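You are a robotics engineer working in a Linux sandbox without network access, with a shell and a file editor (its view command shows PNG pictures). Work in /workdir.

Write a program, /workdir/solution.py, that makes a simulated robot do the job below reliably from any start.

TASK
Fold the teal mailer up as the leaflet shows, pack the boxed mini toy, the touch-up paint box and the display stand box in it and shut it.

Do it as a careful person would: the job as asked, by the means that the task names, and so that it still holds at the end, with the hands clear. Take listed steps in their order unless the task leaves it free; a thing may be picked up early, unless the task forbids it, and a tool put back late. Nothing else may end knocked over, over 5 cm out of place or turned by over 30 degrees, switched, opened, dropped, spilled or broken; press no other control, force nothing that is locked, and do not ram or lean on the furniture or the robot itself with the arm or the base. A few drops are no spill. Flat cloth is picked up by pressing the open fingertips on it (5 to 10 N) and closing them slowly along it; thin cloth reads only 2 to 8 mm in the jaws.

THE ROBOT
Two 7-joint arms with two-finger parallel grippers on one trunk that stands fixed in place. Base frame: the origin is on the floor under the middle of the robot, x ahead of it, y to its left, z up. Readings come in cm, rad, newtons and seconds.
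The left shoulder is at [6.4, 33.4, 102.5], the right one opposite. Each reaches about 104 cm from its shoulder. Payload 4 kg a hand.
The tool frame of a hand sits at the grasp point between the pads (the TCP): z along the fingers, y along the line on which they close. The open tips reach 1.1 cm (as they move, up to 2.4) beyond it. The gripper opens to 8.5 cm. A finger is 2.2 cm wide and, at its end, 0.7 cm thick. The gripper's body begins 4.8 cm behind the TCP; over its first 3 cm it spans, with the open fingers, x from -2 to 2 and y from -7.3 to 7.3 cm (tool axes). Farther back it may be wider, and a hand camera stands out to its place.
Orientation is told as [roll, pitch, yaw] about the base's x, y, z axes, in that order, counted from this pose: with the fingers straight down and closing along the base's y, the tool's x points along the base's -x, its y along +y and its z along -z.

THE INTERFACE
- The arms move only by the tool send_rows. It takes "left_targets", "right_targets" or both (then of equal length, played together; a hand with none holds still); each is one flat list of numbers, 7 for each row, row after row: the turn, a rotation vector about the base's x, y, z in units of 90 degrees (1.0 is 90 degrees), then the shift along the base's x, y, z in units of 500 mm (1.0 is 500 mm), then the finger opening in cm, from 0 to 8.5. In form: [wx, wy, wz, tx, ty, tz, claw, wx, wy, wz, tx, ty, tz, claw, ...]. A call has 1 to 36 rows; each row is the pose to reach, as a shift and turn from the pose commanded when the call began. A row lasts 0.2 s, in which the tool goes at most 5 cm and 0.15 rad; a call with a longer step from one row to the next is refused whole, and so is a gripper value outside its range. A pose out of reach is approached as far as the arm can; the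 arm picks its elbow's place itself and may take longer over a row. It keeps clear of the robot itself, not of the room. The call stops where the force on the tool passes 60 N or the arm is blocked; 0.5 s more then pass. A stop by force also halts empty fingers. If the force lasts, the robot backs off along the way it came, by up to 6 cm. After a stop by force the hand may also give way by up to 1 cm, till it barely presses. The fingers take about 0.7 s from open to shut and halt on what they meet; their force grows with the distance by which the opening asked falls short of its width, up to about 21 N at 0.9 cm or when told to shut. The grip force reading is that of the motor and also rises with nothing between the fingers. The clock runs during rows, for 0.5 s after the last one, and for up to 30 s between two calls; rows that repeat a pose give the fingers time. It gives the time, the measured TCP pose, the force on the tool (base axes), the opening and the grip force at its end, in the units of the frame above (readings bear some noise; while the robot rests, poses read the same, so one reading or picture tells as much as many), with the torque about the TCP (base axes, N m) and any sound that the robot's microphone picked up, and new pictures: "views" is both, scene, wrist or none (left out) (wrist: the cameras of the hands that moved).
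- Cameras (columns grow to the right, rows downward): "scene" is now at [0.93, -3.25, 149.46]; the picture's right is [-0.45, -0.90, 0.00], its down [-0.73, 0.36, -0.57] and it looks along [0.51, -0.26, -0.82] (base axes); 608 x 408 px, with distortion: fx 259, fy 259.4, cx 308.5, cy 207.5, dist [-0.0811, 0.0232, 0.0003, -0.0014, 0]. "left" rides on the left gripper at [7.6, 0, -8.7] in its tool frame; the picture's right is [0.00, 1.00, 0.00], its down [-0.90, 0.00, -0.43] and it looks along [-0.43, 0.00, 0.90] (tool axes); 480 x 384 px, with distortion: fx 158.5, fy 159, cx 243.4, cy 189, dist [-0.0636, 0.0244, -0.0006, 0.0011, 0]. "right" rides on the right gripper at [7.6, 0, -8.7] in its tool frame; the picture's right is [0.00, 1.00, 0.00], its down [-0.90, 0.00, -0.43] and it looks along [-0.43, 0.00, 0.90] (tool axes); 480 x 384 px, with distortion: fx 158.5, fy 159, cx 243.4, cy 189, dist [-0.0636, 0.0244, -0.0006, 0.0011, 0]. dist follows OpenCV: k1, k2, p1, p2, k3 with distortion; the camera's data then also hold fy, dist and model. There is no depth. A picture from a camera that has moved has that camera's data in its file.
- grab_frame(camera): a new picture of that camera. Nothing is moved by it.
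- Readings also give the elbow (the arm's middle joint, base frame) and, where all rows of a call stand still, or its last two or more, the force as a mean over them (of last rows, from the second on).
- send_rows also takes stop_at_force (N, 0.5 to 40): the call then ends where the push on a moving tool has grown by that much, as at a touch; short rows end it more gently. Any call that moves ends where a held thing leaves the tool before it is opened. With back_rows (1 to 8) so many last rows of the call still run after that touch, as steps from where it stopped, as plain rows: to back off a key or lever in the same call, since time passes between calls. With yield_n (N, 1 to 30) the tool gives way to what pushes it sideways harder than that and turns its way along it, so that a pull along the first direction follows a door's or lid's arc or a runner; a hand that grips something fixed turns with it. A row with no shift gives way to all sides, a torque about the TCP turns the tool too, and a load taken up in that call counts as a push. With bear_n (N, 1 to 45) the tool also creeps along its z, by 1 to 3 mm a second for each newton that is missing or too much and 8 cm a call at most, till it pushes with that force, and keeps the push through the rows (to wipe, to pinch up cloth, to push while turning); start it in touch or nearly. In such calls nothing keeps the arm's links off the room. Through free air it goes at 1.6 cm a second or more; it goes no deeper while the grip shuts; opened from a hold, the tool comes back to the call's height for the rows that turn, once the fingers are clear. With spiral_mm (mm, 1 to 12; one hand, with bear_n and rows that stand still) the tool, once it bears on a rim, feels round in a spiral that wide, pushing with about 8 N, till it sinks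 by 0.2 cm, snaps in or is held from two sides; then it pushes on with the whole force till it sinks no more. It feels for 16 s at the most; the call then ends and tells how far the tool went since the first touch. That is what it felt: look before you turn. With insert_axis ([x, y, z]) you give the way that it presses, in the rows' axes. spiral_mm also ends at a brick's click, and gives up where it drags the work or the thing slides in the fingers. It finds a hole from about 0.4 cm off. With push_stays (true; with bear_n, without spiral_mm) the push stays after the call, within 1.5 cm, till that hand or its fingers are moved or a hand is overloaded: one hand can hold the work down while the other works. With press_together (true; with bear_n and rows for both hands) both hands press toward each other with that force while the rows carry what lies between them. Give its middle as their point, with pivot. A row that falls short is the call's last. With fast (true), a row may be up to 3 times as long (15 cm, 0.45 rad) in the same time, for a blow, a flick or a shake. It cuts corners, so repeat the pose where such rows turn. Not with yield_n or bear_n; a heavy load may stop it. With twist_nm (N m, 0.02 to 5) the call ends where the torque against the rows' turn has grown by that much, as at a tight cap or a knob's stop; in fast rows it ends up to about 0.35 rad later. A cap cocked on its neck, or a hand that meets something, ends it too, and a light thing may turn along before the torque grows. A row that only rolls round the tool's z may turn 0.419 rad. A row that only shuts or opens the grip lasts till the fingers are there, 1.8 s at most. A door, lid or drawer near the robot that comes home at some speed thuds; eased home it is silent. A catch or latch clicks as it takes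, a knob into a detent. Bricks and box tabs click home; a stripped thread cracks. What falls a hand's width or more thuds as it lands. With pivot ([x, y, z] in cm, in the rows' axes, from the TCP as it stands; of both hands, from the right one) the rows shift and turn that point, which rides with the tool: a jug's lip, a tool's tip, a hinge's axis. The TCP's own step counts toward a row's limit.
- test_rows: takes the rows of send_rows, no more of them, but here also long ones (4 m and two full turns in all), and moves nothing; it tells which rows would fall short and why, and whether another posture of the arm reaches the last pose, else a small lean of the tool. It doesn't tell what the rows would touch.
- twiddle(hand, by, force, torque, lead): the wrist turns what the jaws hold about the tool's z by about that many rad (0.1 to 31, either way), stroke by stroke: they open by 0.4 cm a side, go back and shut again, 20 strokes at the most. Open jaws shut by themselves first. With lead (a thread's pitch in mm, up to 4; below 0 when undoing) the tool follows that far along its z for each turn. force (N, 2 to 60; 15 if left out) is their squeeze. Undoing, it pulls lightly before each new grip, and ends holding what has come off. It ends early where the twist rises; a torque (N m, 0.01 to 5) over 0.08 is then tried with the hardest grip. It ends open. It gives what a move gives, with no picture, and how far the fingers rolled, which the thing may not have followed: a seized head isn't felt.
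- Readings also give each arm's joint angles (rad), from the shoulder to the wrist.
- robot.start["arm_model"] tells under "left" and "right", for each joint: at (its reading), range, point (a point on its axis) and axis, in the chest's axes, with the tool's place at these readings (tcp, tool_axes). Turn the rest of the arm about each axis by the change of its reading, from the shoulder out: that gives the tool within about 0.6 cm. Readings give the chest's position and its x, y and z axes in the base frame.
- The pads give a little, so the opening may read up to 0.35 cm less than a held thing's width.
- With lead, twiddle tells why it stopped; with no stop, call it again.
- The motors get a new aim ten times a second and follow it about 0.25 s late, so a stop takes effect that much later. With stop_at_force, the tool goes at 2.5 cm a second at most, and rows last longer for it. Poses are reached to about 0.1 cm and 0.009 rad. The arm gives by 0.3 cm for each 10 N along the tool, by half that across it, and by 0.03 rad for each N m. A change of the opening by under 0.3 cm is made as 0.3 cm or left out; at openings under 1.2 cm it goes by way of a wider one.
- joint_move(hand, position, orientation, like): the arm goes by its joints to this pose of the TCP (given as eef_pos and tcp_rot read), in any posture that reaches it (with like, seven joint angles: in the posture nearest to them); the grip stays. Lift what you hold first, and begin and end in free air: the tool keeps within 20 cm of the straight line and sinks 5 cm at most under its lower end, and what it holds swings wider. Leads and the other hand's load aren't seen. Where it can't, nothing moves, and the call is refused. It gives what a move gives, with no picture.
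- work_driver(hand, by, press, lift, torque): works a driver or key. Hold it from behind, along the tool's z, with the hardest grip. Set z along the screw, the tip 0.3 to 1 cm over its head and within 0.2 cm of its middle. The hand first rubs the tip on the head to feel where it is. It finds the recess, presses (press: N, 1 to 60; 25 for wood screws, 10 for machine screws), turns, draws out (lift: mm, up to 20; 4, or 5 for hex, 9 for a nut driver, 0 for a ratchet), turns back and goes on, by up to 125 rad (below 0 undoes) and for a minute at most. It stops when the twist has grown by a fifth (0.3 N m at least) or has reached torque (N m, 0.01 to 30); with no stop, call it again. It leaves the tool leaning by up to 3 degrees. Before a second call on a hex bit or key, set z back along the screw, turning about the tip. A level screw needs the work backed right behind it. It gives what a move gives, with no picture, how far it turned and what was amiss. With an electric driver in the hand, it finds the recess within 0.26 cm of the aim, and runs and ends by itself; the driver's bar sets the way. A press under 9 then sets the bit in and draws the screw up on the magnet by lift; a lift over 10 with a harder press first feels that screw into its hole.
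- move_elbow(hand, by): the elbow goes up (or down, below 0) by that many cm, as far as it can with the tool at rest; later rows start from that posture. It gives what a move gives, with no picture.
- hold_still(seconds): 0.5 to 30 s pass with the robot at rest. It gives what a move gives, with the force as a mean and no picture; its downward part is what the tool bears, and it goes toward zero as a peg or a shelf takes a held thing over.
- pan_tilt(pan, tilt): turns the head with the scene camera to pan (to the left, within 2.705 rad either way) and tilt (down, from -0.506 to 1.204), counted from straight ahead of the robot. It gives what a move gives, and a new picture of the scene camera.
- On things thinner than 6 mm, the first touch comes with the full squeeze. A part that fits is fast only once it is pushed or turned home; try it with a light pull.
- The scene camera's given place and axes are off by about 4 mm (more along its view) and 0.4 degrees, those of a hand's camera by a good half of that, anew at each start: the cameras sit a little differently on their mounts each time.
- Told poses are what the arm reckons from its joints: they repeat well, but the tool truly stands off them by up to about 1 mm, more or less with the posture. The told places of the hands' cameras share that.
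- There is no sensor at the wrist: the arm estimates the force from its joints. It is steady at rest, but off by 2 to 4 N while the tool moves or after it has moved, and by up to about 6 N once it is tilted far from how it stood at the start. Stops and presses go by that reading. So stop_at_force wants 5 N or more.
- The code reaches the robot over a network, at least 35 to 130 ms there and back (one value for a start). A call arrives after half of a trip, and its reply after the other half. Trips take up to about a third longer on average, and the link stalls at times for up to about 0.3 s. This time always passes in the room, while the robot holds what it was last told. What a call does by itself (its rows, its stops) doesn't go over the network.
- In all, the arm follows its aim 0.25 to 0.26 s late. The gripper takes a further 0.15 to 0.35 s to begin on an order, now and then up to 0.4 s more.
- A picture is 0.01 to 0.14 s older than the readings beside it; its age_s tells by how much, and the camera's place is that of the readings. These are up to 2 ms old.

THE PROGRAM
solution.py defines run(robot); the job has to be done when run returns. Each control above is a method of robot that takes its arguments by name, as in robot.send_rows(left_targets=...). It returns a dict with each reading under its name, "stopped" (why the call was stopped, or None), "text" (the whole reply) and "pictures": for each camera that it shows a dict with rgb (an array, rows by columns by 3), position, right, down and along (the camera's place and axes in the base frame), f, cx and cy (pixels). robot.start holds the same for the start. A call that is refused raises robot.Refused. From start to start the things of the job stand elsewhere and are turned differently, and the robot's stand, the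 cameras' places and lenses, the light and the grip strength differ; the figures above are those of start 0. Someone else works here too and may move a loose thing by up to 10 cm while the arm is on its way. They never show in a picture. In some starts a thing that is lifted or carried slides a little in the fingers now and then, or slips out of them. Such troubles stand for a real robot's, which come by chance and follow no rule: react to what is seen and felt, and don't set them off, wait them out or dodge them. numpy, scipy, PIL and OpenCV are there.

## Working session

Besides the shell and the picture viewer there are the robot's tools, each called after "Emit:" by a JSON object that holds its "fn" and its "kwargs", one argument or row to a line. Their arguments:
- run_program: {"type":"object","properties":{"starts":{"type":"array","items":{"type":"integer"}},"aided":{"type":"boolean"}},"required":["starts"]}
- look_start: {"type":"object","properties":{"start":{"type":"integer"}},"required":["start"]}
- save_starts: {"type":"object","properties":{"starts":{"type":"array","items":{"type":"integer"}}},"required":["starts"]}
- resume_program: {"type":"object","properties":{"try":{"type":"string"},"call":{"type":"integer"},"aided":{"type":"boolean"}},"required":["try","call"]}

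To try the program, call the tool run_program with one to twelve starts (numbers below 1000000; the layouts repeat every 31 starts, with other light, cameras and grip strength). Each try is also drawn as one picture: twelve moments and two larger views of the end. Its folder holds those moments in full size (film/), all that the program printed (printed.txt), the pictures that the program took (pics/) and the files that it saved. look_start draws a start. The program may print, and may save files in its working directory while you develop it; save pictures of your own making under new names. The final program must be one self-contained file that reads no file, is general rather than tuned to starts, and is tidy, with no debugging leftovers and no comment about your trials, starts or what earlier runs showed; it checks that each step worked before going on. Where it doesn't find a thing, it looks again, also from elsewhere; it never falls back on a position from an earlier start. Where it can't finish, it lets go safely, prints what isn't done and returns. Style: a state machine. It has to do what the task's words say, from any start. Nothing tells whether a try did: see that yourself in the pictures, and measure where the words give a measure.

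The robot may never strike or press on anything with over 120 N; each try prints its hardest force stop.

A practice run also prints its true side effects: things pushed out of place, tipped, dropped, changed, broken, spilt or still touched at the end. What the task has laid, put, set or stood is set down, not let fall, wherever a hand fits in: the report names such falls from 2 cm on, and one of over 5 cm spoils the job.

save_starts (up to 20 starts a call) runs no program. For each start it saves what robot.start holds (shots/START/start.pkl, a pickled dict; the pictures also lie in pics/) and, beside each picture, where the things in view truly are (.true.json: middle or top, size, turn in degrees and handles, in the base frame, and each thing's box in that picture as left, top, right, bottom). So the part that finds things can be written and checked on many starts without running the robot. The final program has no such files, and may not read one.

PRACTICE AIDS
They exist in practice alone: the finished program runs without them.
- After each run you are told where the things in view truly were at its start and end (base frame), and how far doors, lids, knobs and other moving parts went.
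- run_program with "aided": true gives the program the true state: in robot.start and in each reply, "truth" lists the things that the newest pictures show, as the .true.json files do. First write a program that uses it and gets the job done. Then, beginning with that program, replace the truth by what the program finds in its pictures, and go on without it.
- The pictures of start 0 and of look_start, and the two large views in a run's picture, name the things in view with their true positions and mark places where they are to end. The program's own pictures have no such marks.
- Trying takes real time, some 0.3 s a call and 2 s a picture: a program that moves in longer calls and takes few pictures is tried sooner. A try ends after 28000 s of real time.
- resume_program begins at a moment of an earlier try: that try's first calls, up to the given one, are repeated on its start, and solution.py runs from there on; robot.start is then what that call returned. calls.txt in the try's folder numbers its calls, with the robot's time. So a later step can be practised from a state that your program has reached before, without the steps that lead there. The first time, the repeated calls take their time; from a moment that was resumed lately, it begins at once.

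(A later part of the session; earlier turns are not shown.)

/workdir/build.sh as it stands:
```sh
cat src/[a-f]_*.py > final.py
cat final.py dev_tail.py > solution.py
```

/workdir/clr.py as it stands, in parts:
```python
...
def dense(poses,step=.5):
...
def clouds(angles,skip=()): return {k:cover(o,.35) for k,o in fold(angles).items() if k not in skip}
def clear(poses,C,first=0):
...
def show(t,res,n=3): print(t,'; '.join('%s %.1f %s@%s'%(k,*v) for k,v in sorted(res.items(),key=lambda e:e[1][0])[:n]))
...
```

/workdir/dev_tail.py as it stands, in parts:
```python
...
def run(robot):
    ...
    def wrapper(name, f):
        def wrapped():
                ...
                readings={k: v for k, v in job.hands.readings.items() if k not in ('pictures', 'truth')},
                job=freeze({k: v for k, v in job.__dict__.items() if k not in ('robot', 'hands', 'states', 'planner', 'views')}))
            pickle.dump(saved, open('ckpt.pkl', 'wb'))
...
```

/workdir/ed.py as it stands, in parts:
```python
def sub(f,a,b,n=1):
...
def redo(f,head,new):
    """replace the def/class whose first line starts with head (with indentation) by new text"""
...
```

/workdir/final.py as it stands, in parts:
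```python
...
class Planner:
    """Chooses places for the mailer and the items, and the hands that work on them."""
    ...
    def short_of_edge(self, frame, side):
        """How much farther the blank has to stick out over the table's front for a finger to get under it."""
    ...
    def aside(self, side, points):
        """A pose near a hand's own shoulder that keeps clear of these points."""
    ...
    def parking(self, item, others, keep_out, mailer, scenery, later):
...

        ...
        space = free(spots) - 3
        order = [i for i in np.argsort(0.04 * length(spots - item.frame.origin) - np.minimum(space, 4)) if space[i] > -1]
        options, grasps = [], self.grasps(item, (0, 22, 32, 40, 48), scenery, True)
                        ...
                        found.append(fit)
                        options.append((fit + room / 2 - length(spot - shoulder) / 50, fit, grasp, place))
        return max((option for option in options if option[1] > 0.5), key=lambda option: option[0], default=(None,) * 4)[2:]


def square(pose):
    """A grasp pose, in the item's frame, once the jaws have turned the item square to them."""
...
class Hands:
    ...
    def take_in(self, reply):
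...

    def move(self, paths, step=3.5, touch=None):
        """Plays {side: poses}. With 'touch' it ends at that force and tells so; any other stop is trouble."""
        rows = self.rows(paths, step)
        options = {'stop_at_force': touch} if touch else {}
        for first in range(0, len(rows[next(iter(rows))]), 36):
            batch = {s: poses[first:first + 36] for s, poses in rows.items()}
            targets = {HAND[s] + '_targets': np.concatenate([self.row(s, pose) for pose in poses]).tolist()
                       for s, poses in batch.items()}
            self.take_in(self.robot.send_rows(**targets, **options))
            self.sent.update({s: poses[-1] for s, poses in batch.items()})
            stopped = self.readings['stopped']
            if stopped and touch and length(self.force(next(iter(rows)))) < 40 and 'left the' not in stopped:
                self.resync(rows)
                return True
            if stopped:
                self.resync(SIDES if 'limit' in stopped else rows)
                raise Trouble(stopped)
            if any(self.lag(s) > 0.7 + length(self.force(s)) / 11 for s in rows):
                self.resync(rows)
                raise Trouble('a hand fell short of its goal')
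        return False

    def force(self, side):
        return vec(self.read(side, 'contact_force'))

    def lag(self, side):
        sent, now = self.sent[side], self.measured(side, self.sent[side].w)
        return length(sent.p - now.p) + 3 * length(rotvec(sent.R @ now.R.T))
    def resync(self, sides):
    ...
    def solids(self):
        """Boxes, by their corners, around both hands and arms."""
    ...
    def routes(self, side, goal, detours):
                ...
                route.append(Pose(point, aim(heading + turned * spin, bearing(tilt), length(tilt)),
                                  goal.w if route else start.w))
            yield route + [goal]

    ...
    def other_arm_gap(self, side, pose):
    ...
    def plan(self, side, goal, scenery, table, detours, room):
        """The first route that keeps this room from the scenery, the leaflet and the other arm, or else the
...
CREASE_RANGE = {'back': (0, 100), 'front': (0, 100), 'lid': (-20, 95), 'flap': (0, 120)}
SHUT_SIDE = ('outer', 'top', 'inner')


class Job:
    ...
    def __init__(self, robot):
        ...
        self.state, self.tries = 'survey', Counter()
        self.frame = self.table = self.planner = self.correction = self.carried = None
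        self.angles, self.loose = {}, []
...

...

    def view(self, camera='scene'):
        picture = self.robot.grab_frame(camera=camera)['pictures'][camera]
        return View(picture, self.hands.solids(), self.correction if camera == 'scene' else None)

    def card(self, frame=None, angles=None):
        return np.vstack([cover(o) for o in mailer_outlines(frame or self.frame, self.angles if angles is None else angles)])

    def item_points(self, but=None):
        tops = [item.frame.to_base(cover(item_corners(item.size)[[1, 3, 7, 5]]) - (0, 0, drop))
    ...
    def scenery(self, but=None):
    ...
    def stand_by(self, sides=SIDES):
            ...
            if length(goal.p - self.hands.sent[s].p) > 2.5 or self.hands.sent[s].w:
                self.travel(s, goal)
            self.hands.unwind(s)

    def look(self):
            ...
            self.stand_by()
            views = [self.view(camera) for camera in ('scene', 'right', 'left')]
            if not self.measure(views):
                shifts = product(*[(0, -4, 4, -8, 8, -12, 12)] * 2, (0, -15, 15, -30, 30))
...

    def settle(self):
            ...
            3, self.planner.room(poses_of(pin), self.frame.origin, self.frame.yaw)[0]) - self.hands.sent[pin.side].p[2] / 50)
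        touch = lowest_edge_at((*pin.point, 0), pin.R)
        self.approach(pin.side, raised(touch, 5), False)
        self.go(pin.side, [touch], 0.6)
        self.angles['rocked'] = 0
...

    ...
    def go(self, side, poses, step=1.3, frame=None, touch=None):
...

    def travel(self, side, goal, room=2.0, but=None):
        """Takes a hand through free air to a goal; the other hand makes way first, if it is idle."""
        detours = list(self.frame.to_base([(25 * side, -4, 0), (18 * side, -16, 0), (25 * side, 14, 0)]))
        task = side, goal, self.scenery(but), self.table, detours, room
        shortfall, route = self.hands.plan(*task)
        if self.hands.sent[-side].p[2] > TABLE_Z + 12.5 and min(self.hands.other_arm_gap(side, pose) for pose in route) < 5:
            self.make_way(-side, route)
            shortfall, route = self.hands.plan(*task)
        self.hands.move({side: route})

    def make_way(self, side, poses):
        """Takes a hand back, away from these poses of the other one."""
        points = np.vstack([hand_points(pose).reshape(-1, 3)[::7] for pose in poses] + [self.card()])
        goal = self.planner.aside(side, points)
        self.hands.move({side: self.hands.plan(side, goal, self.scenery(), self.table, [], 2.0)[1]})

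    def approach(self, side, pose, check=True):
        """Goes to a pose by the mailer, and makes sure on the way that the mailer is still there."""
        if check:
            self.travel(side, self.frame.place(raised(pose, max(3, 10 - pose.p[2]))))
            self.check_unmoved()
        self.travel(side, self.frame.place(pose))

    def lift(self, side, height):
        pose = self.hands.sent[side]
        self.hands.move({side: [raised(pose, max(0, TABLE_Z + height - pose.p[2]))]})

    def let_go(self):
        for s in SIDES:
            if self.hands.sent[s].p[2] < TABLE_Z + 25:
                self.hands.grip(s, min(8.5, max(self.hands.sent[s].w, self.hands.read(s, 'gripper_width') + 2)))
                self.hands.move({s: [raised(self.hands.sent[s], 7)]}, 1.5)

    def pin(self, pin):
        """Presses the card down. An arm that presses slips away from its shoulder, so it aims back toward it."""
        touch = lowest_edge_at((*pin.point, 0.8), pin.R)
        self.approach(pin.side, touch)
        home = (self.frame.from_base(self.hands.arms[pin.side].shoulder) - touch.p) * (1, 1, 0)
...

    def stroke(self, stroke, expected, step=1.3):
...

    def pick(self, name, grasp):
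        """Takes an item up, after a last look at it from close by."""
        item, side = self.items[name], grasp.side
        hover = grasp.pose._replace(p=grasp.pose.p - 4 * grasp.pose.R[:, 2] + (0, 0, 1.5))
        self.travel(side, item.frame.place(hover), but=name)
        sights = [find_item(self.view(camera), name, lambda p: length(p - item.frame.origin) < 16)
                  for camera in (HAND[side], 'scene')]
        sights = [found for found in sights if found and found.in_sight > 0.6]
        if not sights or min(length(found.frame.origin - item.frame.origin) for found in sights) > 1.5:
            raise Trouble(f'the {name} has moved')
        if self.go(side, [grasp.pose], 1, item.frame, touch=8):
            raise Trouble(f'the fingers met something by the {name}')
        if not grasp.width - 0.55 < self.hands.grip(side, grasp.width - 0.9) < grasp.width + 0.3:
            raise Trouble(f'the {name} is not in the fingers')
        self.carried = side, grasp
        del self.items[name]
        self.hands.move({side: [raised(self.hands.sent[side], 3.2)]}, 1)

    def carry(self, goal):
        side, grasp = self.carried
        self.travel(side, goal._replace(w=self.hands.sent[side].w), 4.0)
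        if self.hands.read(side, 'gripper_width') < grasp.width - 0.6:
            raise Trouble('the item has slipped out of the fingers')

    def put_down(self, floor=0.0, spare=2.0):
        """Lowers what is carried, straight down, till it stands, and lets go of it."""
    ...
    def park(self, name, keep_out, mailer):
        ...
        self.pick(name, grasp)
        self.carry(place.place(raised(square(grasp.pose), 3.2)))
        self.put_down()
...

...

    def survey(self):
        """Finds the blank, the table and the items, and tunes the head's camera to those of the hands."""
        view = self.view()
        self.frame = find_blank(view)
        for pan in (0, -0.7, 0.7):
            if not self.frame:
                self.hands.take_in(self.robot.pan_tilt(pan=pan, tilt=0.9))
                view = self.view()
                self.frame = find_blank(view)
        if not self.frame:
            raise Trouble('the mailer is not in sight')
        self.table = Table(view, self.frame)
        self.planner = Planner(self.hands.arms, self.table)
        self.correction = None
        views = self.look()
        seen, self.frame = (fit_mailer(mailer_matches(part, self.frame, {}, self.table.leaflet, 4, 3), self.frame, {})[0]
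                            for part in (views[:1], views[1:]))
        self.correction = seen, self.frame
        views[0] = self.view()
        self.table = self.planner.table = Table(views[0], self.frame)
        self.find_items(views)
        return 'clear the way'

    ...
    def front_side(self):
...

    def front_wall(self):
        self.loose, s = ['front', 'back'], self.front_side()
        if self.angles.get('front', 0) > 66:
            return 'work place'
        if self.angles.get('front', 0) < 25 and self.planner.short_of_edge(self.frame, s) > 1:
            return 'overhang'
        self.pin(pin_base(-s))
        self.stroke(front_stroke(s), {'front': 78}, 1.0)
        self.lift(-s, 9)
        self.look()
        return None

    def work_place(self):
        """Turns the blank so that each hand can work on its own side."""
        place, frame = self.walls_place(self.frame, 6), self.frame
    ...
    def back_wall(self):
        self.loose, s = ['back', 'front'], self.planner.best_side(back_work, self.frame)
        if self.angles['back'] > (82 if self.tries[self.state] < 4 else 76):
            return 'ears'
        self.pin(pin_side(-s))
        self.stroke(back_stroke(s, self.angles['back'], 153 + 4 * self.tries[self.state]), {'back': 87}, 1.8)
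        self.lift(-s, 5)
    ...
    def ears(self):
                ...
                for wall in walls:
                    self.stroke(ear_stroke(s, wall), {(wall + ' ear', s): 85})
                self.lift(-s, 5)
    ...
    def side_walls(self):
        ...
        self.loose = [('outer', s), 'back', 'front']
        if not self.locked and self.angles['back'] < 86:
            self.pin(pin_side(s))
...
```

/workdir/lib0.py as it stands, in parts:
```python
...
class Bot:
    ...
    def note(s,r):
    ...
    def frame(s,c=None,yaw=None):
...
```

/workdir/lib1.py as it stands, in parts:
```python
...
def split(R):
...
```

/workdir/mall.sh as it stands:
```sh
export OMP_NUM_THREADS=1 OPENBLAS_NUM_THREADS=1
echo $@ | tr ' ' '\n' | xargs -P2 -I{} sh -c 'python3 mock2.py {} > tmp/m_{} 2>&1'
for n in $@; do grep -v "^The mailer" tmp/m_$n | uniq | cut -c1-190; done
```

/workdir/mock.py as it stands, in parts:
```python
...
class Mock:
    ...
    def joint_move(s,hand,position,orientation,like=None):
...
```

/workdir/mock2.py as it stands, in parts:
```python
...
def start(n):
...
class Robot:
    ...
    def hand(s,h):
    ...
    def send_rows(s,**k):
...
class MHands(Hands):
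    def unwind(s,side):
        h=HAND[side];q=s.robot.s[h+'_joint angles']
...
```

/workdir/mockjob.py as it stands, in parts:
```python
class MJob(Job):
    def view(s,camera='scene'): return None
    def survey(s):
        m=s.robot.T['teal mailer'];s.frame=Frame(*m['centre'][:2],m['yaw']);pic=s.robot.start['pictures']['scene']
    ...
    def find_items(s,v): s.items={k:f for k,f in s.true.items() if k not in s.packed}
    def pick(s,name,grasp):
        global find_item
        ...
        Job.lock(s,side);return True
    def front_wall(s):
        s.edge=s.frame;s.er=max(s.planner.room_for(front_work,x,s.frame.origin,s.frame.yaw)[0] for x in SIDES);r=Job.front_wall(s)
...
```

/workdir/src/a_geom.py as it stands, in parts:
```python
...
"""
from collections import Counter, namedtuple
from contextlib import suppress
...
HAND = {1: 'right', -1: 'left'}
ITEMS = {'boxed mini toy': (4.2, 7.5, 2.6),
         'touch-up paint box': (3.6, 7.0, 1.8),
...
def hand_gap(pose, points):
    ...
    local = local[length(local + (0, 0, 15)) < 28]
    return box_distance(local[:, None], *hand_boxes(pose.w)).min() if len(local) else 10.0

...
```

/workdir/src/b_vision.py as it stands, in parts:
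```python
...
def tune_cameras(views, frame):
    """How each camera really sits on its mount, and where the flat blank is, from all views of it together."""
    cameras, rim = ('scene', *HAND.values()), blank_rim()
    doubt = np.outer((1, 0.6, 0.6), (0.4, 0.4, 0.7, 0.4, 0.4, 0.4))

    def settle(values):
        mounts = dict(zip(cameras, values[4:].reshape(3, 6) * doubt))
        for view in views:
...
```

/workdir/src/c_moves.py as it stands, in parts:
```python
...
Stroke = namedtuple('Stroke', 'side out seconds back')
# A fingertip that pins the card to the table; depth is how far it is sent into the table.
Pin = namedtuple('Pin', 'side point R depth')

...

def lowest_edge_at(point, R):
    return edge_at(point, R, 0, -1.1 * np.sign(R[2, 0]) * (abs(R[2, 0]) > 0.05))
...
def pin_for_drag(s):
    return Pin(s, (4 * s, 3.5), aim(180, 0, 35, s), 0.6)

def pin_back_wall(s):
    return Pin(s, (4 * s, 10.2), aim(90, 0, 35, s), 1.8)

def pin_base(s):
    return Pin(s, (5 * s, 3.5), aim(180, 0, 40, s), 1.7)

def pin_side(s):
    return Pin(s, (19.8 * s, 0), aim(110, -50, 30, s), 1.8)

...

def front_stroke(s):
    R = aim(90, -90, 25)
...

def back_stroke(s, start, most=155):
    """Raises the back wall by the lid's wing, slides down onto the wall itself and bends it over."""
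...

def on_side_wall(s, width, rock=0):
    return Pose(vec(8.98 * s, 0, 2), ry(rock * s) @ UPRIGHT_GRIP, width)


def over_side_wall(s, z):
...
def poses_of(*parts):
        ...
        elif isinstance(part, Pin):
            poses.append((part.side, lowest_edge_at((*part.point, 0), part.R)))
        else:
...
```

```bash
cd /workdir && python3 - <<'E'
from ed import *
sub('a',"if len(local) else 10.0","if len(local) else 20.0")
# moves
sub('c',"""# A fingertip that pins the card to the table; depth is how far it is sent into the table.
Pin = namedtuple('Pin', 'side point R depth')""","""# Fingertips that pin the card to the table, and how far they are sent into it.
Pin = namedtuple('Pin', 'side pose depth')""")
redo('c','def lowest_edge_at(','''
def lowest_edge_at(point, R, width=0):
    return edge_at(point, R, width, -1.1 * np.sign(R[2, 0]) * (abs(R[2, 0]) > 0.05))
''')
sub('c',"Pin(s, (4 * s, 3.5), aim(180, 0, 35, s), 0.6)","Pin(s, lowest_edge_at((4 * s, 3, 0), aim(180, 0, 35, s), 4), 0.6)")
sub('c',"Pin(s, (4 * s, 10.2), aim(90, 0, 35, s), 1.8)","Pin(s, lowest_edge_at((4 * s, 10.2, 0), aim(90, 0, 35, s)), 1.8)")
sub('c',"Pin(s, (5 * s, 3.5), aim(180, 0, 40, s), 1.7)","Pin(s, lowest_edge_at((3.7 * s, 3.7, 0), aim(180, 0, 40, s)), 1.8)")
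sub('c',"Pin(s, (19.8 * s, 0), aim(110, -50, 30, s), 1.8)","Pin(s, lowest_edge_at((19.6 * s, 0, 0), aim(140, -40, 30, s), 4.5), 1.8)")
sub('c',"poses.append((part.side, lowest_edge_at((*part.point, 0), part.R)))","poses.append((part.side, part.pose))")
redo('c','def front_stroke(','''
def front_stroke(s, start=0, most=150):
    """Gets under the overhanging front wall, or behind it if it is up already, and bends it over."""
    R = aim(90, -90, 25)

    def at(angle, radius=5):
        y, z = -6.15 - radius * cos(angle) - 0.13 * sin(angle), 0.13 + radius * sin(angle) - 0.13 * cos(angle)
        return edge_at((np.interp(angle, (20, 70), (5, 3.6)) * s, y, z), R, across=1.1)
    if start < 35:
        out = [edge_at((5 * s, -14, -2.8), R, across=1.1), at(-29, 5.9), at(-10, 5.3), at(5, 5.2), at(20, 5.1)]
    else:
        out = [at(start - 22, 8.5), at(start - 22)]
    out += [at(a) for a in (45, 70, 90, 115, 130, most) if a > start - 20]
    return Stroke(s, out, 7, [at(a) for a in (125, 105, 85, 65)] + [at(60, 9)])
''')
sub('c',"def back_stroke(s, start, most=155):","def back_stroke(s, start, most=165):")
redo('c','def on_side_wall(','''
def on_side_wall(s, width, rock=0):
    return Pose(vec(8.98 * s, 0, 2), ry(rock * s) @ UPRIGHT_GRIP, width)
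''')
# hands
redo('e','    def move(','''
    def move(self, paths, step=3.5, touch=None):
        """Plays {side: poses}. With 'touch' it ends at that force and tells so. A stop for what has left
        the fingers is passed over, as the callers check their grips; any other stop is trouble."""
        rows = self.rows(paths, step)
        options, lead = {'stop_at_force': touch} if touch else {}, next(iter(rows))
        while rows[lead]:
            batch = {s: poses[:36] for s, poses in rows.items()}
            targets = {HAND[s] + '_targets': np.concatenate([self.row(s, pose) for pose in poses]).tolist()
                       for s, poses in batch.items()}
            self.take_in(self.robot.send_rows(**targets, **options))
            stopped = self.readings['stopped'] or ''
            row = re.search(r'row (\\d+)', stopped)
            done = int(row.group(1)) if row else len(batch[lead])
            self.sent.update({s: poses[:done][-1] for s, poses in batch.items()})
            if stopped:
                self.resync(SIDES if 'limit' in stopped else rows)
            if 'left the' in stopped:
                return self.move({s: poses[done - 1:] for s, poses in rows.items()}, step, touch)
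            if stopped and touch and length(self.force(lead)) < 40:
                return True
            if stopped or any(self.lag(s) > 0.7 + length(self.force(s)) / 11 for s in rows):
                self.resync(rows)
                raise Trouble(stopped or 'a hand fell short of its goal')
            rows = {s: poses[done:] for s, poses in rows.items()}
        return False
''')
sub('a',"from collections import Counter","import re\nfrom collections import Counter")
sub('e',"""                                  goal.w if route else start.w))""","""                                  goal.w if share > 0.5 else start.w))""")
redo('e','    def unwind(','''
    def twisted(self, side):
        """Whether an arm's shoulder or wrist has swung over to the side where its joints soon run out."""
        joints = vec(self.read(side, 'joint angles'))
        return joints[1] < 0 or np.abs(joints).max() > 2.75 or (joints[5] < -0.2 and abs(joints[4]) > 1.6)

    def unwind(self, side, pose):
        """Takes a hand to a pose in free air by its joints, in an easy posture."""
        place = {'position': (pose.p - pose.R[:, 2] * tip_length(self.sent[side].w)).tolist(),
                 'orientation': Rotation.from_matrix(pose.R @ READING_AXES).as_euler('xyz').tolist()}
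        with suppress(self.robot.Refused):
            self.take_in(self.robot.joint_move(hand=HAND[side], like=EASY_POSTURE.tolist(), **place))
            self.resync([side])
''')
# job
sub('f',"self.frame = self.table = self.planner = self.correction = self.carried = None","self.frame = self.table = self.planner = self.carried = None\n        self.mounts = {}")
redo('f','    def view(','''
    def view(self, camera='scene'):
        picture = self.robot.grab_frame(camera=camera)['pictures'][camera]
        return View(picture, self.hands.solids(), camera, self.mounts.get(camera, np.zeros(6)))

    def views(self):
        return [self.view(camera) for camera in CAMERAS]
''')
sub('f',"""            views = [self.view(camera) for camera in ('scene', 'right', 'left')]
            if not self.measure""","""            views = self.views()
            if not self.measure""")
sub('f',"views = [self.view(camera) for camera in ('scene', 'right', 'left')]","views = self.views()")
sub('a',"ITEMS = {","CAMERAS = ('scene', 'right', 'left')\nITEMS = {")
sub('b',"""    cameras, rim = ('scene', *HAND.values()), blank_rim()
    doubt = np.outer""","""    rim, doubt = blank_rim(), np.outer""")
sub('b',"dict(zip(cameras,","dict(zip(CAMERAS,")
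sub('f',"""                self.travel(s, goal)
            self.hands.unwind(s)
""","""                self.travel(s, goal)
""")
sub('f',"""        touch = lowest_edge_at((*pin.point, 0), pin.R)
        self.approach(pin.side, raised(touch, 5), False)
        self.go(pin.side, [touch], 0.6)""","""        self.approach(pin.side, raised(pin.pose, 5), False)
        self.go(pin.side, [pin.pose], 0.6)""")
sub('f',"touch = lowest_edge_at((*pin.point, 0.8), pin.R)","touch = raised(pin.pose, 0.8)")
redo('f','    def travel(','''
    def travel(self, side, goal, room=2.0, but=None):
        """Takes a hand through free air to a goal; the other hand makes way first, if it is idle."""
        if self.idle(side) and self.hands.twisted(side) and length(goal.p - self.hands.sent[side].p) > 12:
            self.make_way(side, [self.hands.sent[-side]])
        detours = list(self.frame.to_base([(25 * side, -4, 0), (18 * side, -16, 0), (25 * side, 14, 0)]))
        task = side, goal, self.scenery(but), self.table, detours, room
        shortfall, route = self.hands.plan(*task)
        if self.idle(-side) and min(self.hands.other_arm_gap(side, pose) for pose in route) < 5:
            self.make_way(-side, route)
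            shortfall, route = self.hands.plan(*task)
        self.hands.move({side: route})

    def idle(self, side):
        return self.hands.sent[side].p[2] > TABLE_Z + 12.5 and not (self.carried and self.carried[0] == side)
''')
redo('f','    def make_way(','''
    def make_way(self, side, poses):
        """Takes a hand back, away from these poses of the other one, and untwists its arm there."""
        points = np.vstack([hand_points(pose).reshape(-1, 3)[::7] for pose in poses] + [self.card()])
        goal = self.planner.aside(side, points)
        if length(goal.p - self.hands.sent[side].p) > 1:
            try:
                self.hands.move({side: self.hands.plan(side, goal, self.scenery(), self.table, [], 2.0)[1]})
            except Trouble:
                if not self.idle(side):
                    raise
                self.hands.unwind(side, goal)
        if self.hands.twisted(side):
            self.hands.unwind(side, goal)
''')
redo('f','    def let_go(','''
    def let_go(self):
        """Opens the hands that are at work and draws them back along their fingers, then up."""
        for s in sorted(SIDES, key=lambda s: self.hands.force(s)[2]):
            if not self.idle(s):
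                self.hands.grip(s, min(8.5, max(self.hands.sent[s].w, self.hands.read(s, 'gripper_width') + 2.5)))
                pose = self.hands.sent[s]
                self.hands.move({s: [pose._replace(p=pose.p - 6 * pose.R[:, 2])]}, 1.5)
                self.lift(s, 13)
''')
redo('f','    def survey(','''
    def survey(self):
        """Finds the blank, the table and the items, and tunes the cameras on the blank."""
        self.mounts = {}
        for pan in (None, 0, -0.7, 0.7):
            if pan is not None:
                self.hands.take_in(self.robot.pan_tilt(pan=pan, tilt=0.9))
            first = self.views()
            self.frame = find_blank(first[0])
            if self.frame:
                break
        else:
            raise Trouble('the mailer is not in sight')
        self.mounts, self.frame = tune_cameras(first, self.frame)
        self.table, before = Table(first[0], self.frame), self.frame
        self.planner = Planner(self.hands.arms, self.table)
        views = self.look()
        self.mounts, self.frame = tune_cameras(views + first * (self.frame.apart(before) < 1), self.frame)
        self.table = self.planner.table = Table(views[0], self.frame)
        self.find_items(views)
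        return 'clear the way'
''')
redo('f','    def pick(','''
    def pick(self, name, grasp):
        """Takes an item up, after a last look at it from close by."""
        item, side = self.items[name], grasp.side
        hover = grasp.pose._replace(p=grasp.pose.p - 4 * grasp.pose.R[:, 2] + (0, 0, 1.5))
        self.travel(side, item.frame.place(hover), but=name)
        for camera in (HAND[side], 'scene'):
            found = find_item(self.view(camera), name, lambda p: length(p - item.frame.origin) < 16)
            if found and found.in_sight > 0.6:
                break
        else:
            del self.items[name]
            raise Trouble(f'the {name} is gone')
        seen = Frame(*found.frame.origin[:2], item.frame.yaw + wrap(2 * (found.frame.yaw - item.frame.yaw)) / 2)
        self.items[name] = found._replace(frame=seen)
        if seen.apart(item.frame, 3) > 2.5 or found.size != item.size:
            raise Trouble(f'the {name} has moved')
        if self.go(side, [hover, grasp.pose], 1, seen, touch=8):
            raise Trouble(f'the fingers met something by the {name}')
        if not grasp.width - 0.55 < self.hands.grip(side, grasp.width - 0.9) < grasp.width + 0.3:
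            raise Trouble(f'the {name} is not in the fingers')
        self.carried = side, grasp
        del self.items[name]
        self.hands.move({side: [raised(self.hands.sent[side], CARRY_HEIGHT)]}, 1)
''')
sub('f',"raised(square(grasp.pose), 3.2)","raised(square(grasp.pose), CARRY_HEIGHT)")
sub('f',"SHUT_SIDE = ('outer', 'top', 'inner')","SHUT_SIDE = ('outer', 'top', 'inner')\nCARRY_HEIGHT = 3.2")
redo('f','    def front_wall(','''
    def front_wall(self):
        self.loose, s = ['front', 'back'], self.front_side()
        angle, tries = self.angles.get('front', 0), self.tries[self.state]
        if angle > (72 if tries < 3 else 64):
            return 'work place'
        if angle < 35 and self.planner.short_of_edge(self.frame, s) > 1:
            return 'overhang'
        self.pin(pin_base(-s))
        self.stroke(front_stroke(s, angle, min(160, 145 + 5 * tries)), {'front': 78}, 1.0)
        self.lift(-s, 9)
        self.look()
        return None
''')
sub('f',"""        if self.angles['back'] > (82 if self.tries[self.state] < 4 else 76):
            return 'ears'
        self.pin(pin_side(-s))
        self.stroke(back_stroke(s, self.angles['back'], 153 + 4 * self.tries[self.state]), {'back': 87}, 1.8)""",
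"""        tries = self.tries[self.state]
        if self.angles['back'] > (87.5 if tries < 4 else 80):
            return 'ears'
        self.pin(pin_side(-s))
        self.stroke(back_stroke(s, self.angles['back'], min(174, 160 + 5 * tries)), {'back': 89}, 1.8)""")
sub('f',"self.stroke(ear_stroke(s, wall), ","self.stroke(ear_stroke(s, wall, self.angles[wall]), ")
sub('f',"not self.locked and self.angles['back'] < 86","not self.locked and self.angles['back'] < 89")
sub('d',"0.04 * length(spots - item.frame.origin) - np.minimum(space, 4)","0.08 * length(spots - item.frame.origin) - np.minimum(space, 2.5)")
sub('d',"options.append((fit + room / 2 - length(spot - shoulder) / 50, fit, grasp, place))","options.append((min(fit, 2) + room / 2 - length(spot - item.frame.origin) / 20, fit, grasp, place))")
E
sh build.sh; cat mock2.py | head -70; cat mockjob.py
```

```text
# offline kinematic run of the job with ideal vision/physics:  python3 mock2.py 0 1 2 ...
import sys,pickle,json,time,glob,numpy as np
np.set_printoptions(suppress=True,linewidth=200,precision=1)
for f in sorted(glob.glob('src/[a-f]_*.py')): exec(compile(open(f).read(),f,'exec'))
def start(n):
    st=pickle.load(open(f'shots/{n}/start.pkl','rb'));T={}
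    for c in['scene','left','right']:
        for t in json.load(open(f'shots/{n}/pics/000_{c}.true.json'))['things']: T[t['name']]=t
    return st,T
quiet=print
class Robot:
    class Refused(Exception): pass
    def __init__(s,n):
        s.start,s.T=start(n);s.s=dict(s.start,text='');s.arm={h:Arm(s.start,h) for h in HAND.values()};s.n=0;s.rows=0;s.warn={}
        s.cmd={h:(vec(s.start[h+'_eef_pos']),tool_axes(s.start[h+'_tcp_rot'])) for h in s.arm}
    def hand(s,h):
        p,R=s.cmd[h];w=min(8.5,s.s[h+'_gripper_width']);return Pose(p+R[:,2]*tip_length(w),R,w)
    def tell(s,kind,val):
        import traceback
        who='>'.join(x.name for x in traceback.extract_stack()[:-2] if x.name not in('run','<module>','go','move','main','grip') and x.filename!='mockjob.py')[:60]
        k=(who,kind);s.warn[k]=min(s.warn.get(k,99),val)
    def send_rows(s,**k):
        s.n+=1;c0=dict(s.cmd);rows={h:vec(k[h+'_targets']).reshape(-1,7) for h in s.arm if h+'_targets' in k}
        import traceback
        free=any(x.name in('travel','make_way') for x in traceback.extract_stack());job=s.job
        sc=job.scenery(getattr(job,'picking',None)) if free and job.frame else None
        for h,r in rows.items():
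            d=np.diff(np.vstack([np.zeros(7),r]),axis=0)
            if length(d[:,3:6]).max()*50>5: s.tell('STEP',0)
        for i in range(len(next(iter(rows.values())))):
            s.rows+=1
            for h,r in rows.items():
                p,R=c0[h];x=r[i];s.cmd[h]=p+x[3:6]*50,Rotation.from_rotvec(x[:3]*np.pi/2).as_matrix()@R;s.s[h+'_gripper_width']=x[6]
                q,e=s.arm[h].inverse(s.hand(h),s.s[h+'_joint angles']);s.s[h+'_joint angles']=q
                s.s[h+'_eef_pos']=s.cmd[h][0];s.s[h+'_tcp_rot']=Rotation.from_matrix(s.cmd[h][1]@READING_AXES).as_euler('xyz')
                if e>6e-3: s.tell(h[0]+' ik',-e*30)
                for j in(0,2,4,6):
                    if abs(q[j])>3.03: s.tell(h[0]+f' j{j+1}',3.05-abs(q[j]))
                if job.table:
                    g=job.table.gap(hand_points(s.hand(h))).min()
                    if g<.5: s.tell(h[0]+' leaflet',g)
                    g=job.table.gap(s.arm[h].links(q)).min()-5.5
                    if g<.5: s.tell(h[0]+' arm-leaflet',g)
                if sc is not None:
                    g=hand_gap(s.hand(h),sc)
                    if g<.15: s.tell(h[0]+' scenery',g)
            l,r=s.hand('left'),s.hand('right');a,b=(s.arm[h].links(s.s[h+'_joint angles']) for h in('left','right'))
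            g=min(hand_gap(l,hand_points(r).reshape(-1,3)),hand_gap(l,b)-5.5,hand_gap(r,a)-5.5,length(a[:,None]-b).min()-11)
            if g<1: s.tell('hands',g)
        return dict(s.s)
    def __getattr__(s,n): return lambda **k: dict(s.s)
class MHands(Hands):
    def unwind(s,side):
        h=HAND[side];q=s.robot.s[h+'_joint angles']
        if q[1]<0 or np.abs(q[:5]).max()>2.6: s.readings[h+'_joint angles']=s.robot.s[h+'_joint angles']=s.arms[side].inverse(s.robot.hand(h),s.arms[side].inverse(s.robot.hand(h),EASY_POSTURE)[0])[0]
    def force(s,side): return vec(0,0,20)
    def grip(s,side,w):
        Hands.grip(s,side,w);return w+.9 if w>1 else .3
    def read(s,side,name):
        v=Hands.read(s,side,name);return v+.9 if name=='gripper_width' and s.robot.job.carried else v
exec(compile(open('mockjob.py').read(),'mockjob.py','exec'))
def main(n):
    r=Robot(n);j=r.job=MJob(r);j.hands=MHands(r);t0=time.time();j.note=[]
    j.run();print(n,f'calls {r.n} rows {r.rows} cpu {time.time()-t0:.0f}s',*j.note)
    for kind in sorted({k[1] for k in r.warn}):
        w=sorted((v,k[0]) for k,v in r.warn.items() if k[1]==kind);print('     ',kind,'; '.join('%s %.1f'%(b,a) for a,b in w[:2]),f'+{len(w)-2}'*(len(w)>2))
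    return j
if __name__=='__main__':
    for n in sys.argv[1:]: main(int(n))
class MJob(Job):
    def view(s,camera='scene'): return None
    def survey(s):
        m=s.robot.T['teal mailer'];s.frame=Frame(*m['centre'][:2],m['yaw']);pic=s.robot.start['pictures']['scene']
        v=View(pic,s.hands.solids());f=fit_mailer(mailer_matches([v],s.frame,{},None,4,3),s.frame,{})[0]
        s.table=Table(View(pic,s.hands.solids(),(f,s.frame)),s.frame);s.planner=Planner(s.hands.arms,s.table)
        s.true={k:Found(Frame(*s.robot.T[k]['centre'][:2],s.robot.T[k]['yaw']),ITEMS[k],1,1) for k in ITEMS};s.first=dict(s.true),s.frame;s.places=[]
        s.look();s.find_items(None);return 'clear the way'
    def look(s):
        if s.angles.get('rocked'): s.settle()
        s.stand_by()
    def check_unmoved(s): pass
    def find_items(s,v): s.items={k:f for k,f in s.true.items() if k not in s.packed}
    def pick(s,name,grasp):
        global find_item
        find_item=lambda *a,**k:s.true[name]
        s.picking=name;Job.pick(s,name,grasp);s.picking=None
    def park(s,name,*a):
        ok=Job.park(s,name,*a);s.note.append(('park ' if ok else 'NOPARK ')+name.split()[-2]+('*' if s.state=='pack' else ''))
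        if ok: s.true[name]=s.items[name]
        elif s.state=='pack': s.tries['pack']=99
        return ok
    def lock(s,side):
        Job.lock(s,side);return True
    def front_wall(s):
        s.edge=s.frame;s.er=max(s.planner.room_for(front_work,x,s.frame.origin,s.frame.yaw)[0] for x in SIDES);r=Job.front_wall(s)
        if r: s.note.append('edge(%.0f %.0f %.0f)r%.1f'%(s.frame.x,s.frame.y,s.frame.yaw,s.er))
        return r
    def carry_mailer(s,p):
        for k,c in s.outlines_of_items().items():
            if s.planner.in_the_way(s.frame,p,c) and s.state=='work place': s.note.append('HIT '+k.split()[-2])
        s.places.append(p);s.note.append('carry(%.0f %.0f %.0f)r%.1f/%.1f'%(p.x,p.y,p.yaw,s.planner.wall_room(p.origin,p.yaw)[0],s.planner.lid_room(p.origin,p.yaw)[0]));Job.carry_mailer(s,p)
```

```bash
cd /workdir && python3 - <<'E'
from ed import *
sub('e',"poses[done - 1:] for s","poses[done:] or poses[-1:] for s")
redo('mock2.py','    def unwind(','''
    def unwind(s,side,pose):
        h=HAND[side];s.robot.job.note.append('U'+h[0]);s.readings[h+'_joint angles']=s.robot.s[h+'_joint angles']=s.arms[side].inverse(s.robot.hand(h),s.arms[side].inverse(s.robot.hand(h),EASY_POSTURE)[0])[0]
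''')
sub('mockjob.py',"""v=View(pic,s.hands.solids());f=fit_mailer(mailer_matches([v],s.frame,{},None,4,3),s.frame,{})[0]
        s.table=Table(View(pic,s.hands.solids(),(f,s.frame)),s.frame)""","""V=[View(s.robot.start['pictures'][c],s.hands.solids(),c) for c in CAMERAS];tune_cameras(V,s.frame)
        s.table=Table(V[0],s.frame)""")
sub('dev_tail.py',"('robot', 'hands', 'states', 'planner', 'views')","('robot', 'hands', 'states', 'planner')")
E
cat > tmp/c1.py <<'E'
exec(open('clr.py').read().split("if __name__")[0])
for fw,bw,e in((62,84,0),(80,92,-30)):
    A={'front':fw,'back':bw,('back ear',1):e,('front ear',1):e};show('pin side',clear([raised(pin_side(1).pose,.3)],clouds(A,[(k,1) for k in('outer','top','inner')])),2)
show('pin base',clear([raised(pin_base(1).pose,.3)],clouds({'front':146,'back':32},['base'])),3)
st=front_stroke(1);P=hand_points(pin_base(-1).pose).reshape(-1,3);print(min(hand_gap(p,P) for p in dense(st.out+st.back)))
E
python3 tmp/c1.py; time sh mall.sh 21 2 0 5
```

```text
pin side ('front ear', 1) 3.5 lnk@[18.9  0.6  0.8]; ('wing', 1) 5.2 cam@[18.9  0.6  0.8]
pin side ('wing', 1) 3.9 cam@[18.9  0.6  0.8]; ('front ear', 1) 4.9 knuck@[18.9  0.6  0.8]
pin base front 0.3 lnk2@[2.9 3.7 1. ]; ('front ear', 1) 1.0 lnk2@[2.9 3.7 1. ]; back 1.2 fin@[2.9 3.7 1. ]
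3.393092772383426
21 calls 223 rows 2155 cpu 30s edge(50 2 -72)r5.6 carry(55 -1 -77)r4.6/3.2
2 calls 231 rows 2259 cpu 31s park stand edge(56 -14 -53)r4.8 carry(57 -7 -78)r3.9/1.5
0 calls 256 rows 2760 cpu 43s park mini park paint park stand edge(55 -32 -29)r7.1 carry(52 -17 -74)r3.7/1.4 Ur Ul
5 calls 232 rows 2328 cpu 28s park stand edge(47 -21 -84)r0.8 carry(55 -13 -79)r3.8/2.5
real	1m15.084s
user	2m14.058s
sys	0m0.504s
```

```bash
cd /workdir && python3 res.py - "side walls"
```

```text
(no output)
```

Emit:
{"fn": "run_program", "kwargs": {
  "starts": [21,2,0],
  "aided": true
}}

```text
start 21: the program ran to its end; ended at 12 s after 8 calls; force stops 0; side effects: none; picture: runs/039_start21/film.png
truly, at the start (base frame, cm): teal mailer middle [55.5, 1.6, 74.1], turned -72.0 degrees; boxed mini toy middle [82.6, 28.8, 75.3], turned -33.0 degrees; teal mailer inside top [55.9, 1.7, 74.3], turned -72.0 degrees; touch-up paint box middle [80.9, -13.9, 74.9], turned -131.0 degrees; display stand box middle [72.6, -19.1, 74.8], turned 2.0 degrees; teal mailer right front ear middle [50.4, -12.4, 74.1], turned to -0.0 degrees (shut 90.0, open 0.0); teal mailer right inner wall middle [61.4, -16.9, 74.1], turned to 0.0 degrees (shut 90.0, open 0.0); teal mailer right wall top middle [60.4, -13.6, 74.1], turned to 0.0 degrees (shut 90.0, open 0.0); teal mailer right outer wall middle [59.3, -10.3, 74.1], turned to 0.0 degrees (shut 90.0, open 0.0); teal mailer front wall middle [46.7, -1.2, 74.1], turned to 0.0 degrees (shut 90.0, open 0.0); teal mailer left front ear middle [43.2, 10.0, 74.1], turned to -0.0 degrees (shut 90.0, open 0.0); teal mailer left inner wall middle [49.6, 20.1, 74.1], turned to 0.0 degrees (shut 90.0, open 0.0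); teal mailer right back ear middle [67.8, -6.8, 74.1], turned to 0.0 degrees (shut 90.0, open 0.0); teal mailer left wall top middle [50.6, 16.8, 74.1], turned to 0.0 degrees (shut 90.0, open 0.0); teal mailer left outer wall middle [51.7, 13.5, 74.1], turned to 0.0 degrees (shut 90.0, open 0.0); teal mailer left back ear middle [60.7, 15.6, 74.1], turned to 0.0 degrees (shut 90.0, open 0.0)
truly, at the end (base frame, cm): teal mailer middle [55.5, 1.6, 74.1], turned -72.0 degrees; boxed mini toy middle [82.6, 28.8, 75.3], turned -33.0 degrees; teal mailer inside top [55.9, 1.7, 74.3], turned -72.0 degrees; touch-up paint box middle [80.9, -13.9, 74.9], turned -131.0 degrees; display stand box middle [72.6, -19.1, 74.8], turned 2.0 degrees; teal mailer left inner wall middle [49.6, 20.1, 74.1], turned to 0.0 degrees (shut 90.0, open 0.0); teal mailer left wall top middle [50.6, 16.8, 74.1], turned to 0.0 degrees (shut 90.0, open 0.0); teal mailer right front ear middle [50.4, -12.4, 74.1], turned to -0.0 degrees (shut 90.0, open 0.0); teal mailer right inner wall middle [61.4, -16.9, 74.1], turned to 0.0 degrees (shut 90.0, open 0.0); teal mailer left outer wall middle [51.7, 13.5, 74.1], turned to 0.0 degrees (shut 90.0, open 0.0); teal mailer right wall top middle [60.4, -13.6, 74.1], turned to 0.0 degrees (shut 90.0, open 0.0); teal mailer left back ear middle [60.7, 15.6, 74.1], turned to 0.0 degrees (shut 90.0, open 0.0); teal mailer right outer wall middle [59.3, -10.3, 74.1], turned to 0.0 degrees (shut 90.0, open 0.0); teal mailer left front ear middle [43.2, 10.0, 74.1], turned to -0.0 degrees (shut 90.0, open 0.0); teal mailer left lid wing middle [70.0, 17.3, 74.1], turned to 0.0 degrees (shut 90.0, open 0.0); teal mailer front wall middle [46.7, -1.2, 74.1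], turned to 0.0 degrees (shut 90.0, open 0.0)
truly, parts that move: teal mailer right front ear turns from 90 (shut) to 0 (open) degrees: -0 at the start, -0 to -0 on the way, -0 at the end; teal mailer right inner wall turns from 90 (shut) to 0 (open) degrees: 0 at the start, 0 to 0 on the way, 0 at the end; teal mailer right wall top turns from 90 (shut) to 0 (open) degrees: 0 at the start, 0 to 0 on the way, 0 at the end; teal mailer right outer wall turns from 90 (shut) to 0 (open) degrees: 0 at the start, 0 to 0 on the way, 0 at the end; teal mailer front wall turns from 90 (shut) to 0 (open) degrees: 0 at the start, 0 to 0 on the way, 0 at the end; teal mailer left front ear turns from 90 (shut) to 0 (open) degrees: -0 at the start, -0 to -0 on the way, -0 at the end; teal mailer left inner wall turns from 90 (shut) to 0 (open) degrees: 0 at the start, 0 to 0 on the way, 0 at the end; teal mailer right back ear turns from 90 (shut) to 0 (open) degrees: 0 at the start, 0 to 0 on the way, 0 at the end
Traceback (most recent call last):
  File "solution.py", line 1924, in run
    job.run()
    ~~~~~~~^^
  File "solution.py", line 1235, in run
    self.state = self.states[self.state]() or self.state
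                 ~~~~~~~~~~~~~~~~~~~~~~~^^
  File "solution.py", line 1915, in wrapped
    return f()
  File "solution.py", line 1526, in survey
    self.mounts, self.frame = tune_cameras(views + first * (self.frame.apart(before) < 1), self.frame)
                                                   ~~~~~~^~~~~~~~~~~~~~~~~~~~~~~~~~~~~~~~
TypeError: can't multiply sequence by non-int of type 'numpy.bool'

start 2: the program ran to its end; ended at 12 s after 8 calls; force stops 0; side effects: none; picture: runs/039_start2/film.png
truly, at the start (base frame, cm): teal mailer middle [58.3, -6.7, 74.1], turned -53.0 degrees; boxed mini toy middle [55.7, 23.8, 75.3], turned -139.0 degrees; teal mailer inside top [58.6, -6.4, 74.3], turned -53.0 degrees; touch-up paint box middle [82.2, -23.7, 74.9], turned 87.0 degrees; display stand box middle [91.8, -11.9, 74.8], turned -106.0 degrees; teal mailer right front ear middle [58.2, -21.6, 74.1], turned to -0.0 degrees (shut 90.0, open 0.0); teal mailer front wall middle [51.0, -12.3, 74.1], turned to 0.0 degrees (shut 90.0, open 0.0); teal mailer left inner wall middle [46.5, 8.8, 74.1], turned to 0.0 degrees (shut 90.0, open 0.0); teal mailer right outer wall middle [65.9, -16.6, 74.1], turned to 0.0 degrees (shut 90.0, open 0.0); teal mailer right wall top middle [68.0, -19.3, 74.1], turned to 0.0 degrees (shut 90.0, open 0.0); teal mailer left wall top middle [48.6, 6.0, 74.1], turned to 0.0 degrees (shut 90.0, open 0.0); teal mailer left back ear middle [58.5, 8.2, 74.1], turned to 0.0 degrees (shut 90.0, open 0.0); teal mailer left front ear middle [43.9, -2.9, 74.1], turned to -0.0 degrees (shut 90.0, open 0.0); teal mailer right inner wall middle [70.1, -22.1, 74.1], turned to 0.0 degrees (shut 90.0, open 0.0);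 teal mailer left outer wall middle [50.7, 3.3, 74.1], turned to 0.0 degrees (shut 90.0, open 0.0); teal mailer left lid wing middle [66.6, 13.0, 74.1], turned to 0.0 degrees (shut 90.0, open 0.0)
truly, at the end (base frame, cm): teal mailer middle [58.3, -6.7, 74.1], turned -53.0 degrees; boxed mini toy middle [55.7, 23.8, 75.3], turned -139.0 degrees; teal mailer inside top [58.6, -6.4, 74.3], turned -53.0 degrees; touch-up paint box middle [82.2, -23.7, 74.9], turned 87.0 degrees; display stand box middle [91.8, -11.9, 74.8], turned -106.0 degrees; teal mailer left back ear middle [58.5, 8.2, 74.1], turned to 0.0 degrees (shut 90.0, open 0.0); teal mailer right front ear middle [58.2, -21.6, 74.1], turned to -0.0 degrees (shut 90.0, open 0.0); teal mailer left lid wing middle [66.6, 13.0, 74.1], turned to 0.0 degrees (shut 90.0, open 0.0); teal mailer left inner wall middle [46.5, 8.8, 74.1], turned to 0.0 degrees (shut 90.0, open 0.0); teal mailer left wall top middle [48.6, 6.0, 74.1], turned to 0.0 degrees (shut 90.0, open 0.0); teal mailer left outer wall middle [50.7, 3.3, 74.1], turned to 0.0 degrees (shut 90.0, open 0.0); teal mailer front wall middle [51.0, -12.3, 74.1], turned to 0.0 degrees (shut 90.0, open 0.0); teal mailer right outer wall middle [65.9, -16.6, 74.1], turned to 0.0 degrees (shut 90.0, open 0.0); teal mailer right wall top middle [68.0, -19.3, 74.1], turned to 0.0 degrees (shut 90.0, open 0.0); teal mailer back wall middle [65.7, -1.0, 74.1], turned to -0.0 degrees (shut 90.0, open 0.0); teal mailer right inner wall middle [70.1, -22.1, 74.1], turned to 0.0 degrees (shut 90.0, open 0.0)
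truly, parts that move: teal mailer right front ear turns from 90 (shut) to 0 (open) degrees: -0 at the start, -0 to -0 on the way, -0 at the end; teal mailer front wall turns from 90 (shut) to 0 (open) degrees: 0 at the start, 0 to 0 on the way, 0 at the end; teal mailer left inner wall turns from 90 (shut) to 0 (open) degrees: 0 at the start, 0 to 0 on the way, 0 at the end; teal mailer right outer wall turns from 90 (shut) to 0 (open) degrees: 0 at the start, 0 to 0 on the way, 0 at the end; teal mailer right wall top turns from 90 (shut) to 0 (open) degrees: 0 at the start, 0 to 0 on the way, 0 at the end; teal mailer left wall top turns from 90 (shut) to 0 (open) degrees: 0 at the start, 0 to 0 on the way, 0 at the end; teal mailer left back ear turns from 90 (shut) to 0 (open) degrees: 0 at the start, 0 to 0 on the way, 0 at the end; teal mailer left front ear turns from 90 (shut) to 0 (open) degrees: -0 at the start, -0 to -0 on the way, -0 at the end
Traceback (most recent call last):
  File "solution.py", line 1924, in run
    job.run()
    ~~~~~~~^^
  File "solution.py", line 1235, in run
    self.state = self.states[self.state]() or self.state
                 ~~~~~~~~~~~~~~~~~~~~~~~^^
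  File "solution.py", line 1915, in wrapped
    return f()
  File "solution.py", line 1526, in survey
    self.mounts, self.frame = tune_cameras(views + first * (self.frame.apart(before) < 1), self.frame)
                                                   ~~~~~~^~~~~~~~~~~~~~~~~~~~~~~~~~~~~~~~
TypeError: can't multiply sequence by non-int of type 'numpy.bool'

start 0: the program ran to its end; ended at 16 s after 9 calls; force stops 0; side effects: none; picture: runs/039_start0/film.png
truly, at the start (base frame, cm): teal mailer middle [60.0, -27.0, 74.1], turned -29.0 degrees; boxed mini toy middle [52.9, 3.1, 75.3], turned 132.0 degrees; teal mailer inside top [60.2, -26.7, 74.3], turned -29.0 degrees; touch-up paint box middle [85.6, -38.0, 74.9], turned -147.0 degrees; display stand box middle [96.9, -29.0, 74.8], turned -135.0 degrees; teal mailer front wall middle [55.4, -35.1, 74.1], turned to 0.0 degrees (shut 90.0, open 0.0); teal mailer left front ear middle [45.3, -29.2, 74.1], turned to -0.0 degrees (shut 90.0, open 0.0); teal mailer right front ear middle [65.7, -40.8, 74.1], turned to -0.0 degrees (shut 90.0, open 0.0); teal mailer left inner wall middle [43.1, -17.5, 74.1], turned to 0.0 degrees (shut 90.0, open 0.0); teal mailer left wall top middle [46.1, -19.2, 74.1], turned to 0.0 degrees (shut 90.0, open 0.0); teal mailer left back ear middle [54.3, -13.3, 74.1], turned to 0.0 degrees (shut 90.0, open 0.0); teal mailer left lid wing middle [59.9, -5.7, 74.1], turned to 0.0 degrees (shut 90.0, open 0.0); teal mailer left outer wall middle [49.1, -20.9, 74.1], turned to 0.0 degrees (shut 90.0, open 0.0); teal mailer right outer wall middle [70.9, -33.2, 74.1], turned to 0.0 degrees (shut 90.0, open 0.0); teal mailer right wall top middle [73.9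, -34.9, 74.1], turned to 0.0 degrees (shut 90.0, open 0.0); teal mailer right inner wall middle [76.9, -36.6, 74.1], turned to 0.0 degrees (shut 90.0, open 0.0)
truly, at the end (base frame, cm): teal mailer middle [60.0, -27.0, 74.1], turned -29.0 degrees; boxed mini toy middle [52.9, 3.1, 75.3], turned 132.0 degrees; teal mailer inside top [60.2, -26.7, 74.3], turned -29.0 degrees; touch-up paint box middle [85.6, -38.0, 74.9], turned -147.0 degrees; display stand box middle [96.9, -29.0, 74.8], turned -135.0 degrees; teal mailer left lid wing middle [59.9, -5.7, 74.1], turned to 0.0 degrees (shut 90.0, open 0.0); teal mailer lid middle [69.1, -11.0, 74.1], turned to -0.0 degrees (shut 90.0, open 0.0); teal mailer tuck flap middle [73.4, -3.3, 74.1], turned to -0.0 degrees (shut 90.0, open 0.0); teal mailer left back ear middle [54.3, -13.3, 74.1], turned to 0.0 degrees (shut 90.0, open 0.0); teal mailer front wall middle [55.4, -35.1, 74.1], turned to 0.0 degrees (shut 90.0, open 0.0); teal mailer back wall middle [64.6, -18.9, 74.1], turned to -0.0 degrees (shut 90.0, open 0.0); teal mailer left front ear middle [45.3, -29.2, 74.1], turned to -0.0 degrees (shut 90.0, open 0.0); mailer leaflet middle [85.9, 7.9, 88.2], turned -46.0 degrees; teal mailer right lid wing middle [78.3, -16.1, 74.1], turned to 0.0 degrees (shut 90.0, open 0.0); teal mailer right front ear middle [65.7, -40.8, 74.1], turned to -0.0 degrees (shut 90.0, open 0.0); teal mailer left outer wall middle [49.1, -20.9, 74.1], turned to 0.0 degrees (shut 90.0, open 0.0)
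truly, parts that move: teal mailer front wall turns from 90 (shut) to 0 (open) degrees: 0 at the start, 0 to 0 on the way, 0 at the end; teal mailer left front ear turns from 90 (shut) to 0 (open) degrees: -0 at the start, -0 to -0 on the way, -0 at the end; teal mailer right front ear turns from 90 (shut) to 0 (open) degrees: -0 at the start, -0 to -0 on the way, -0 at the end; teal mailer left inner wall turns from 90 (shut) to 0 (open) degrees: 0 at the start, 0 to 0 on the way, 0 at the end; teal mailer left wall top turns from 90 (shut) to 0 (open) degrees: 0 at the start, 0 to 0 on the way, 0 at the end; teal mailer left back ear turns from 90 (shut) to 0 (open) degrees: 0 at the start, 0 to 0 on the way, 0 at the end; teal mailer left lid wing turns from 90 (shut) to 0 (open) degrees: 0 at the start, 0 to 0 on the way, 0 at the end; teal mailer left outer wall turns from 90 (shut) to 0 (open) degrees: 0 at the start, 0 to 0 on the way, 0 at the end
Traceback (most recent call last):
  File "solution.py", line 1924, in run
    job.run()
    ~~~~~~~^^
  File "solution.py", line 1235, in run
    self.state = self.states[self.state]() or self.state
                 ~~~~~~~~~~~~~~~~~~~~~~~^^
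  File "solution.py", line 1915, in wrapped
    return f()
  File "solution.py", line 1526, in survey
    self.mounts, self.frame = tune_cameras(views + first * (self.frame.apart(before) < 1), self.frame)
                                                   ~~~~~~^~~~~~~~~~~~~~~~~~~~~~~~~~~~~~~~
TypeError: can't multiply sequence by non-int of type 'numpy.bool'
```

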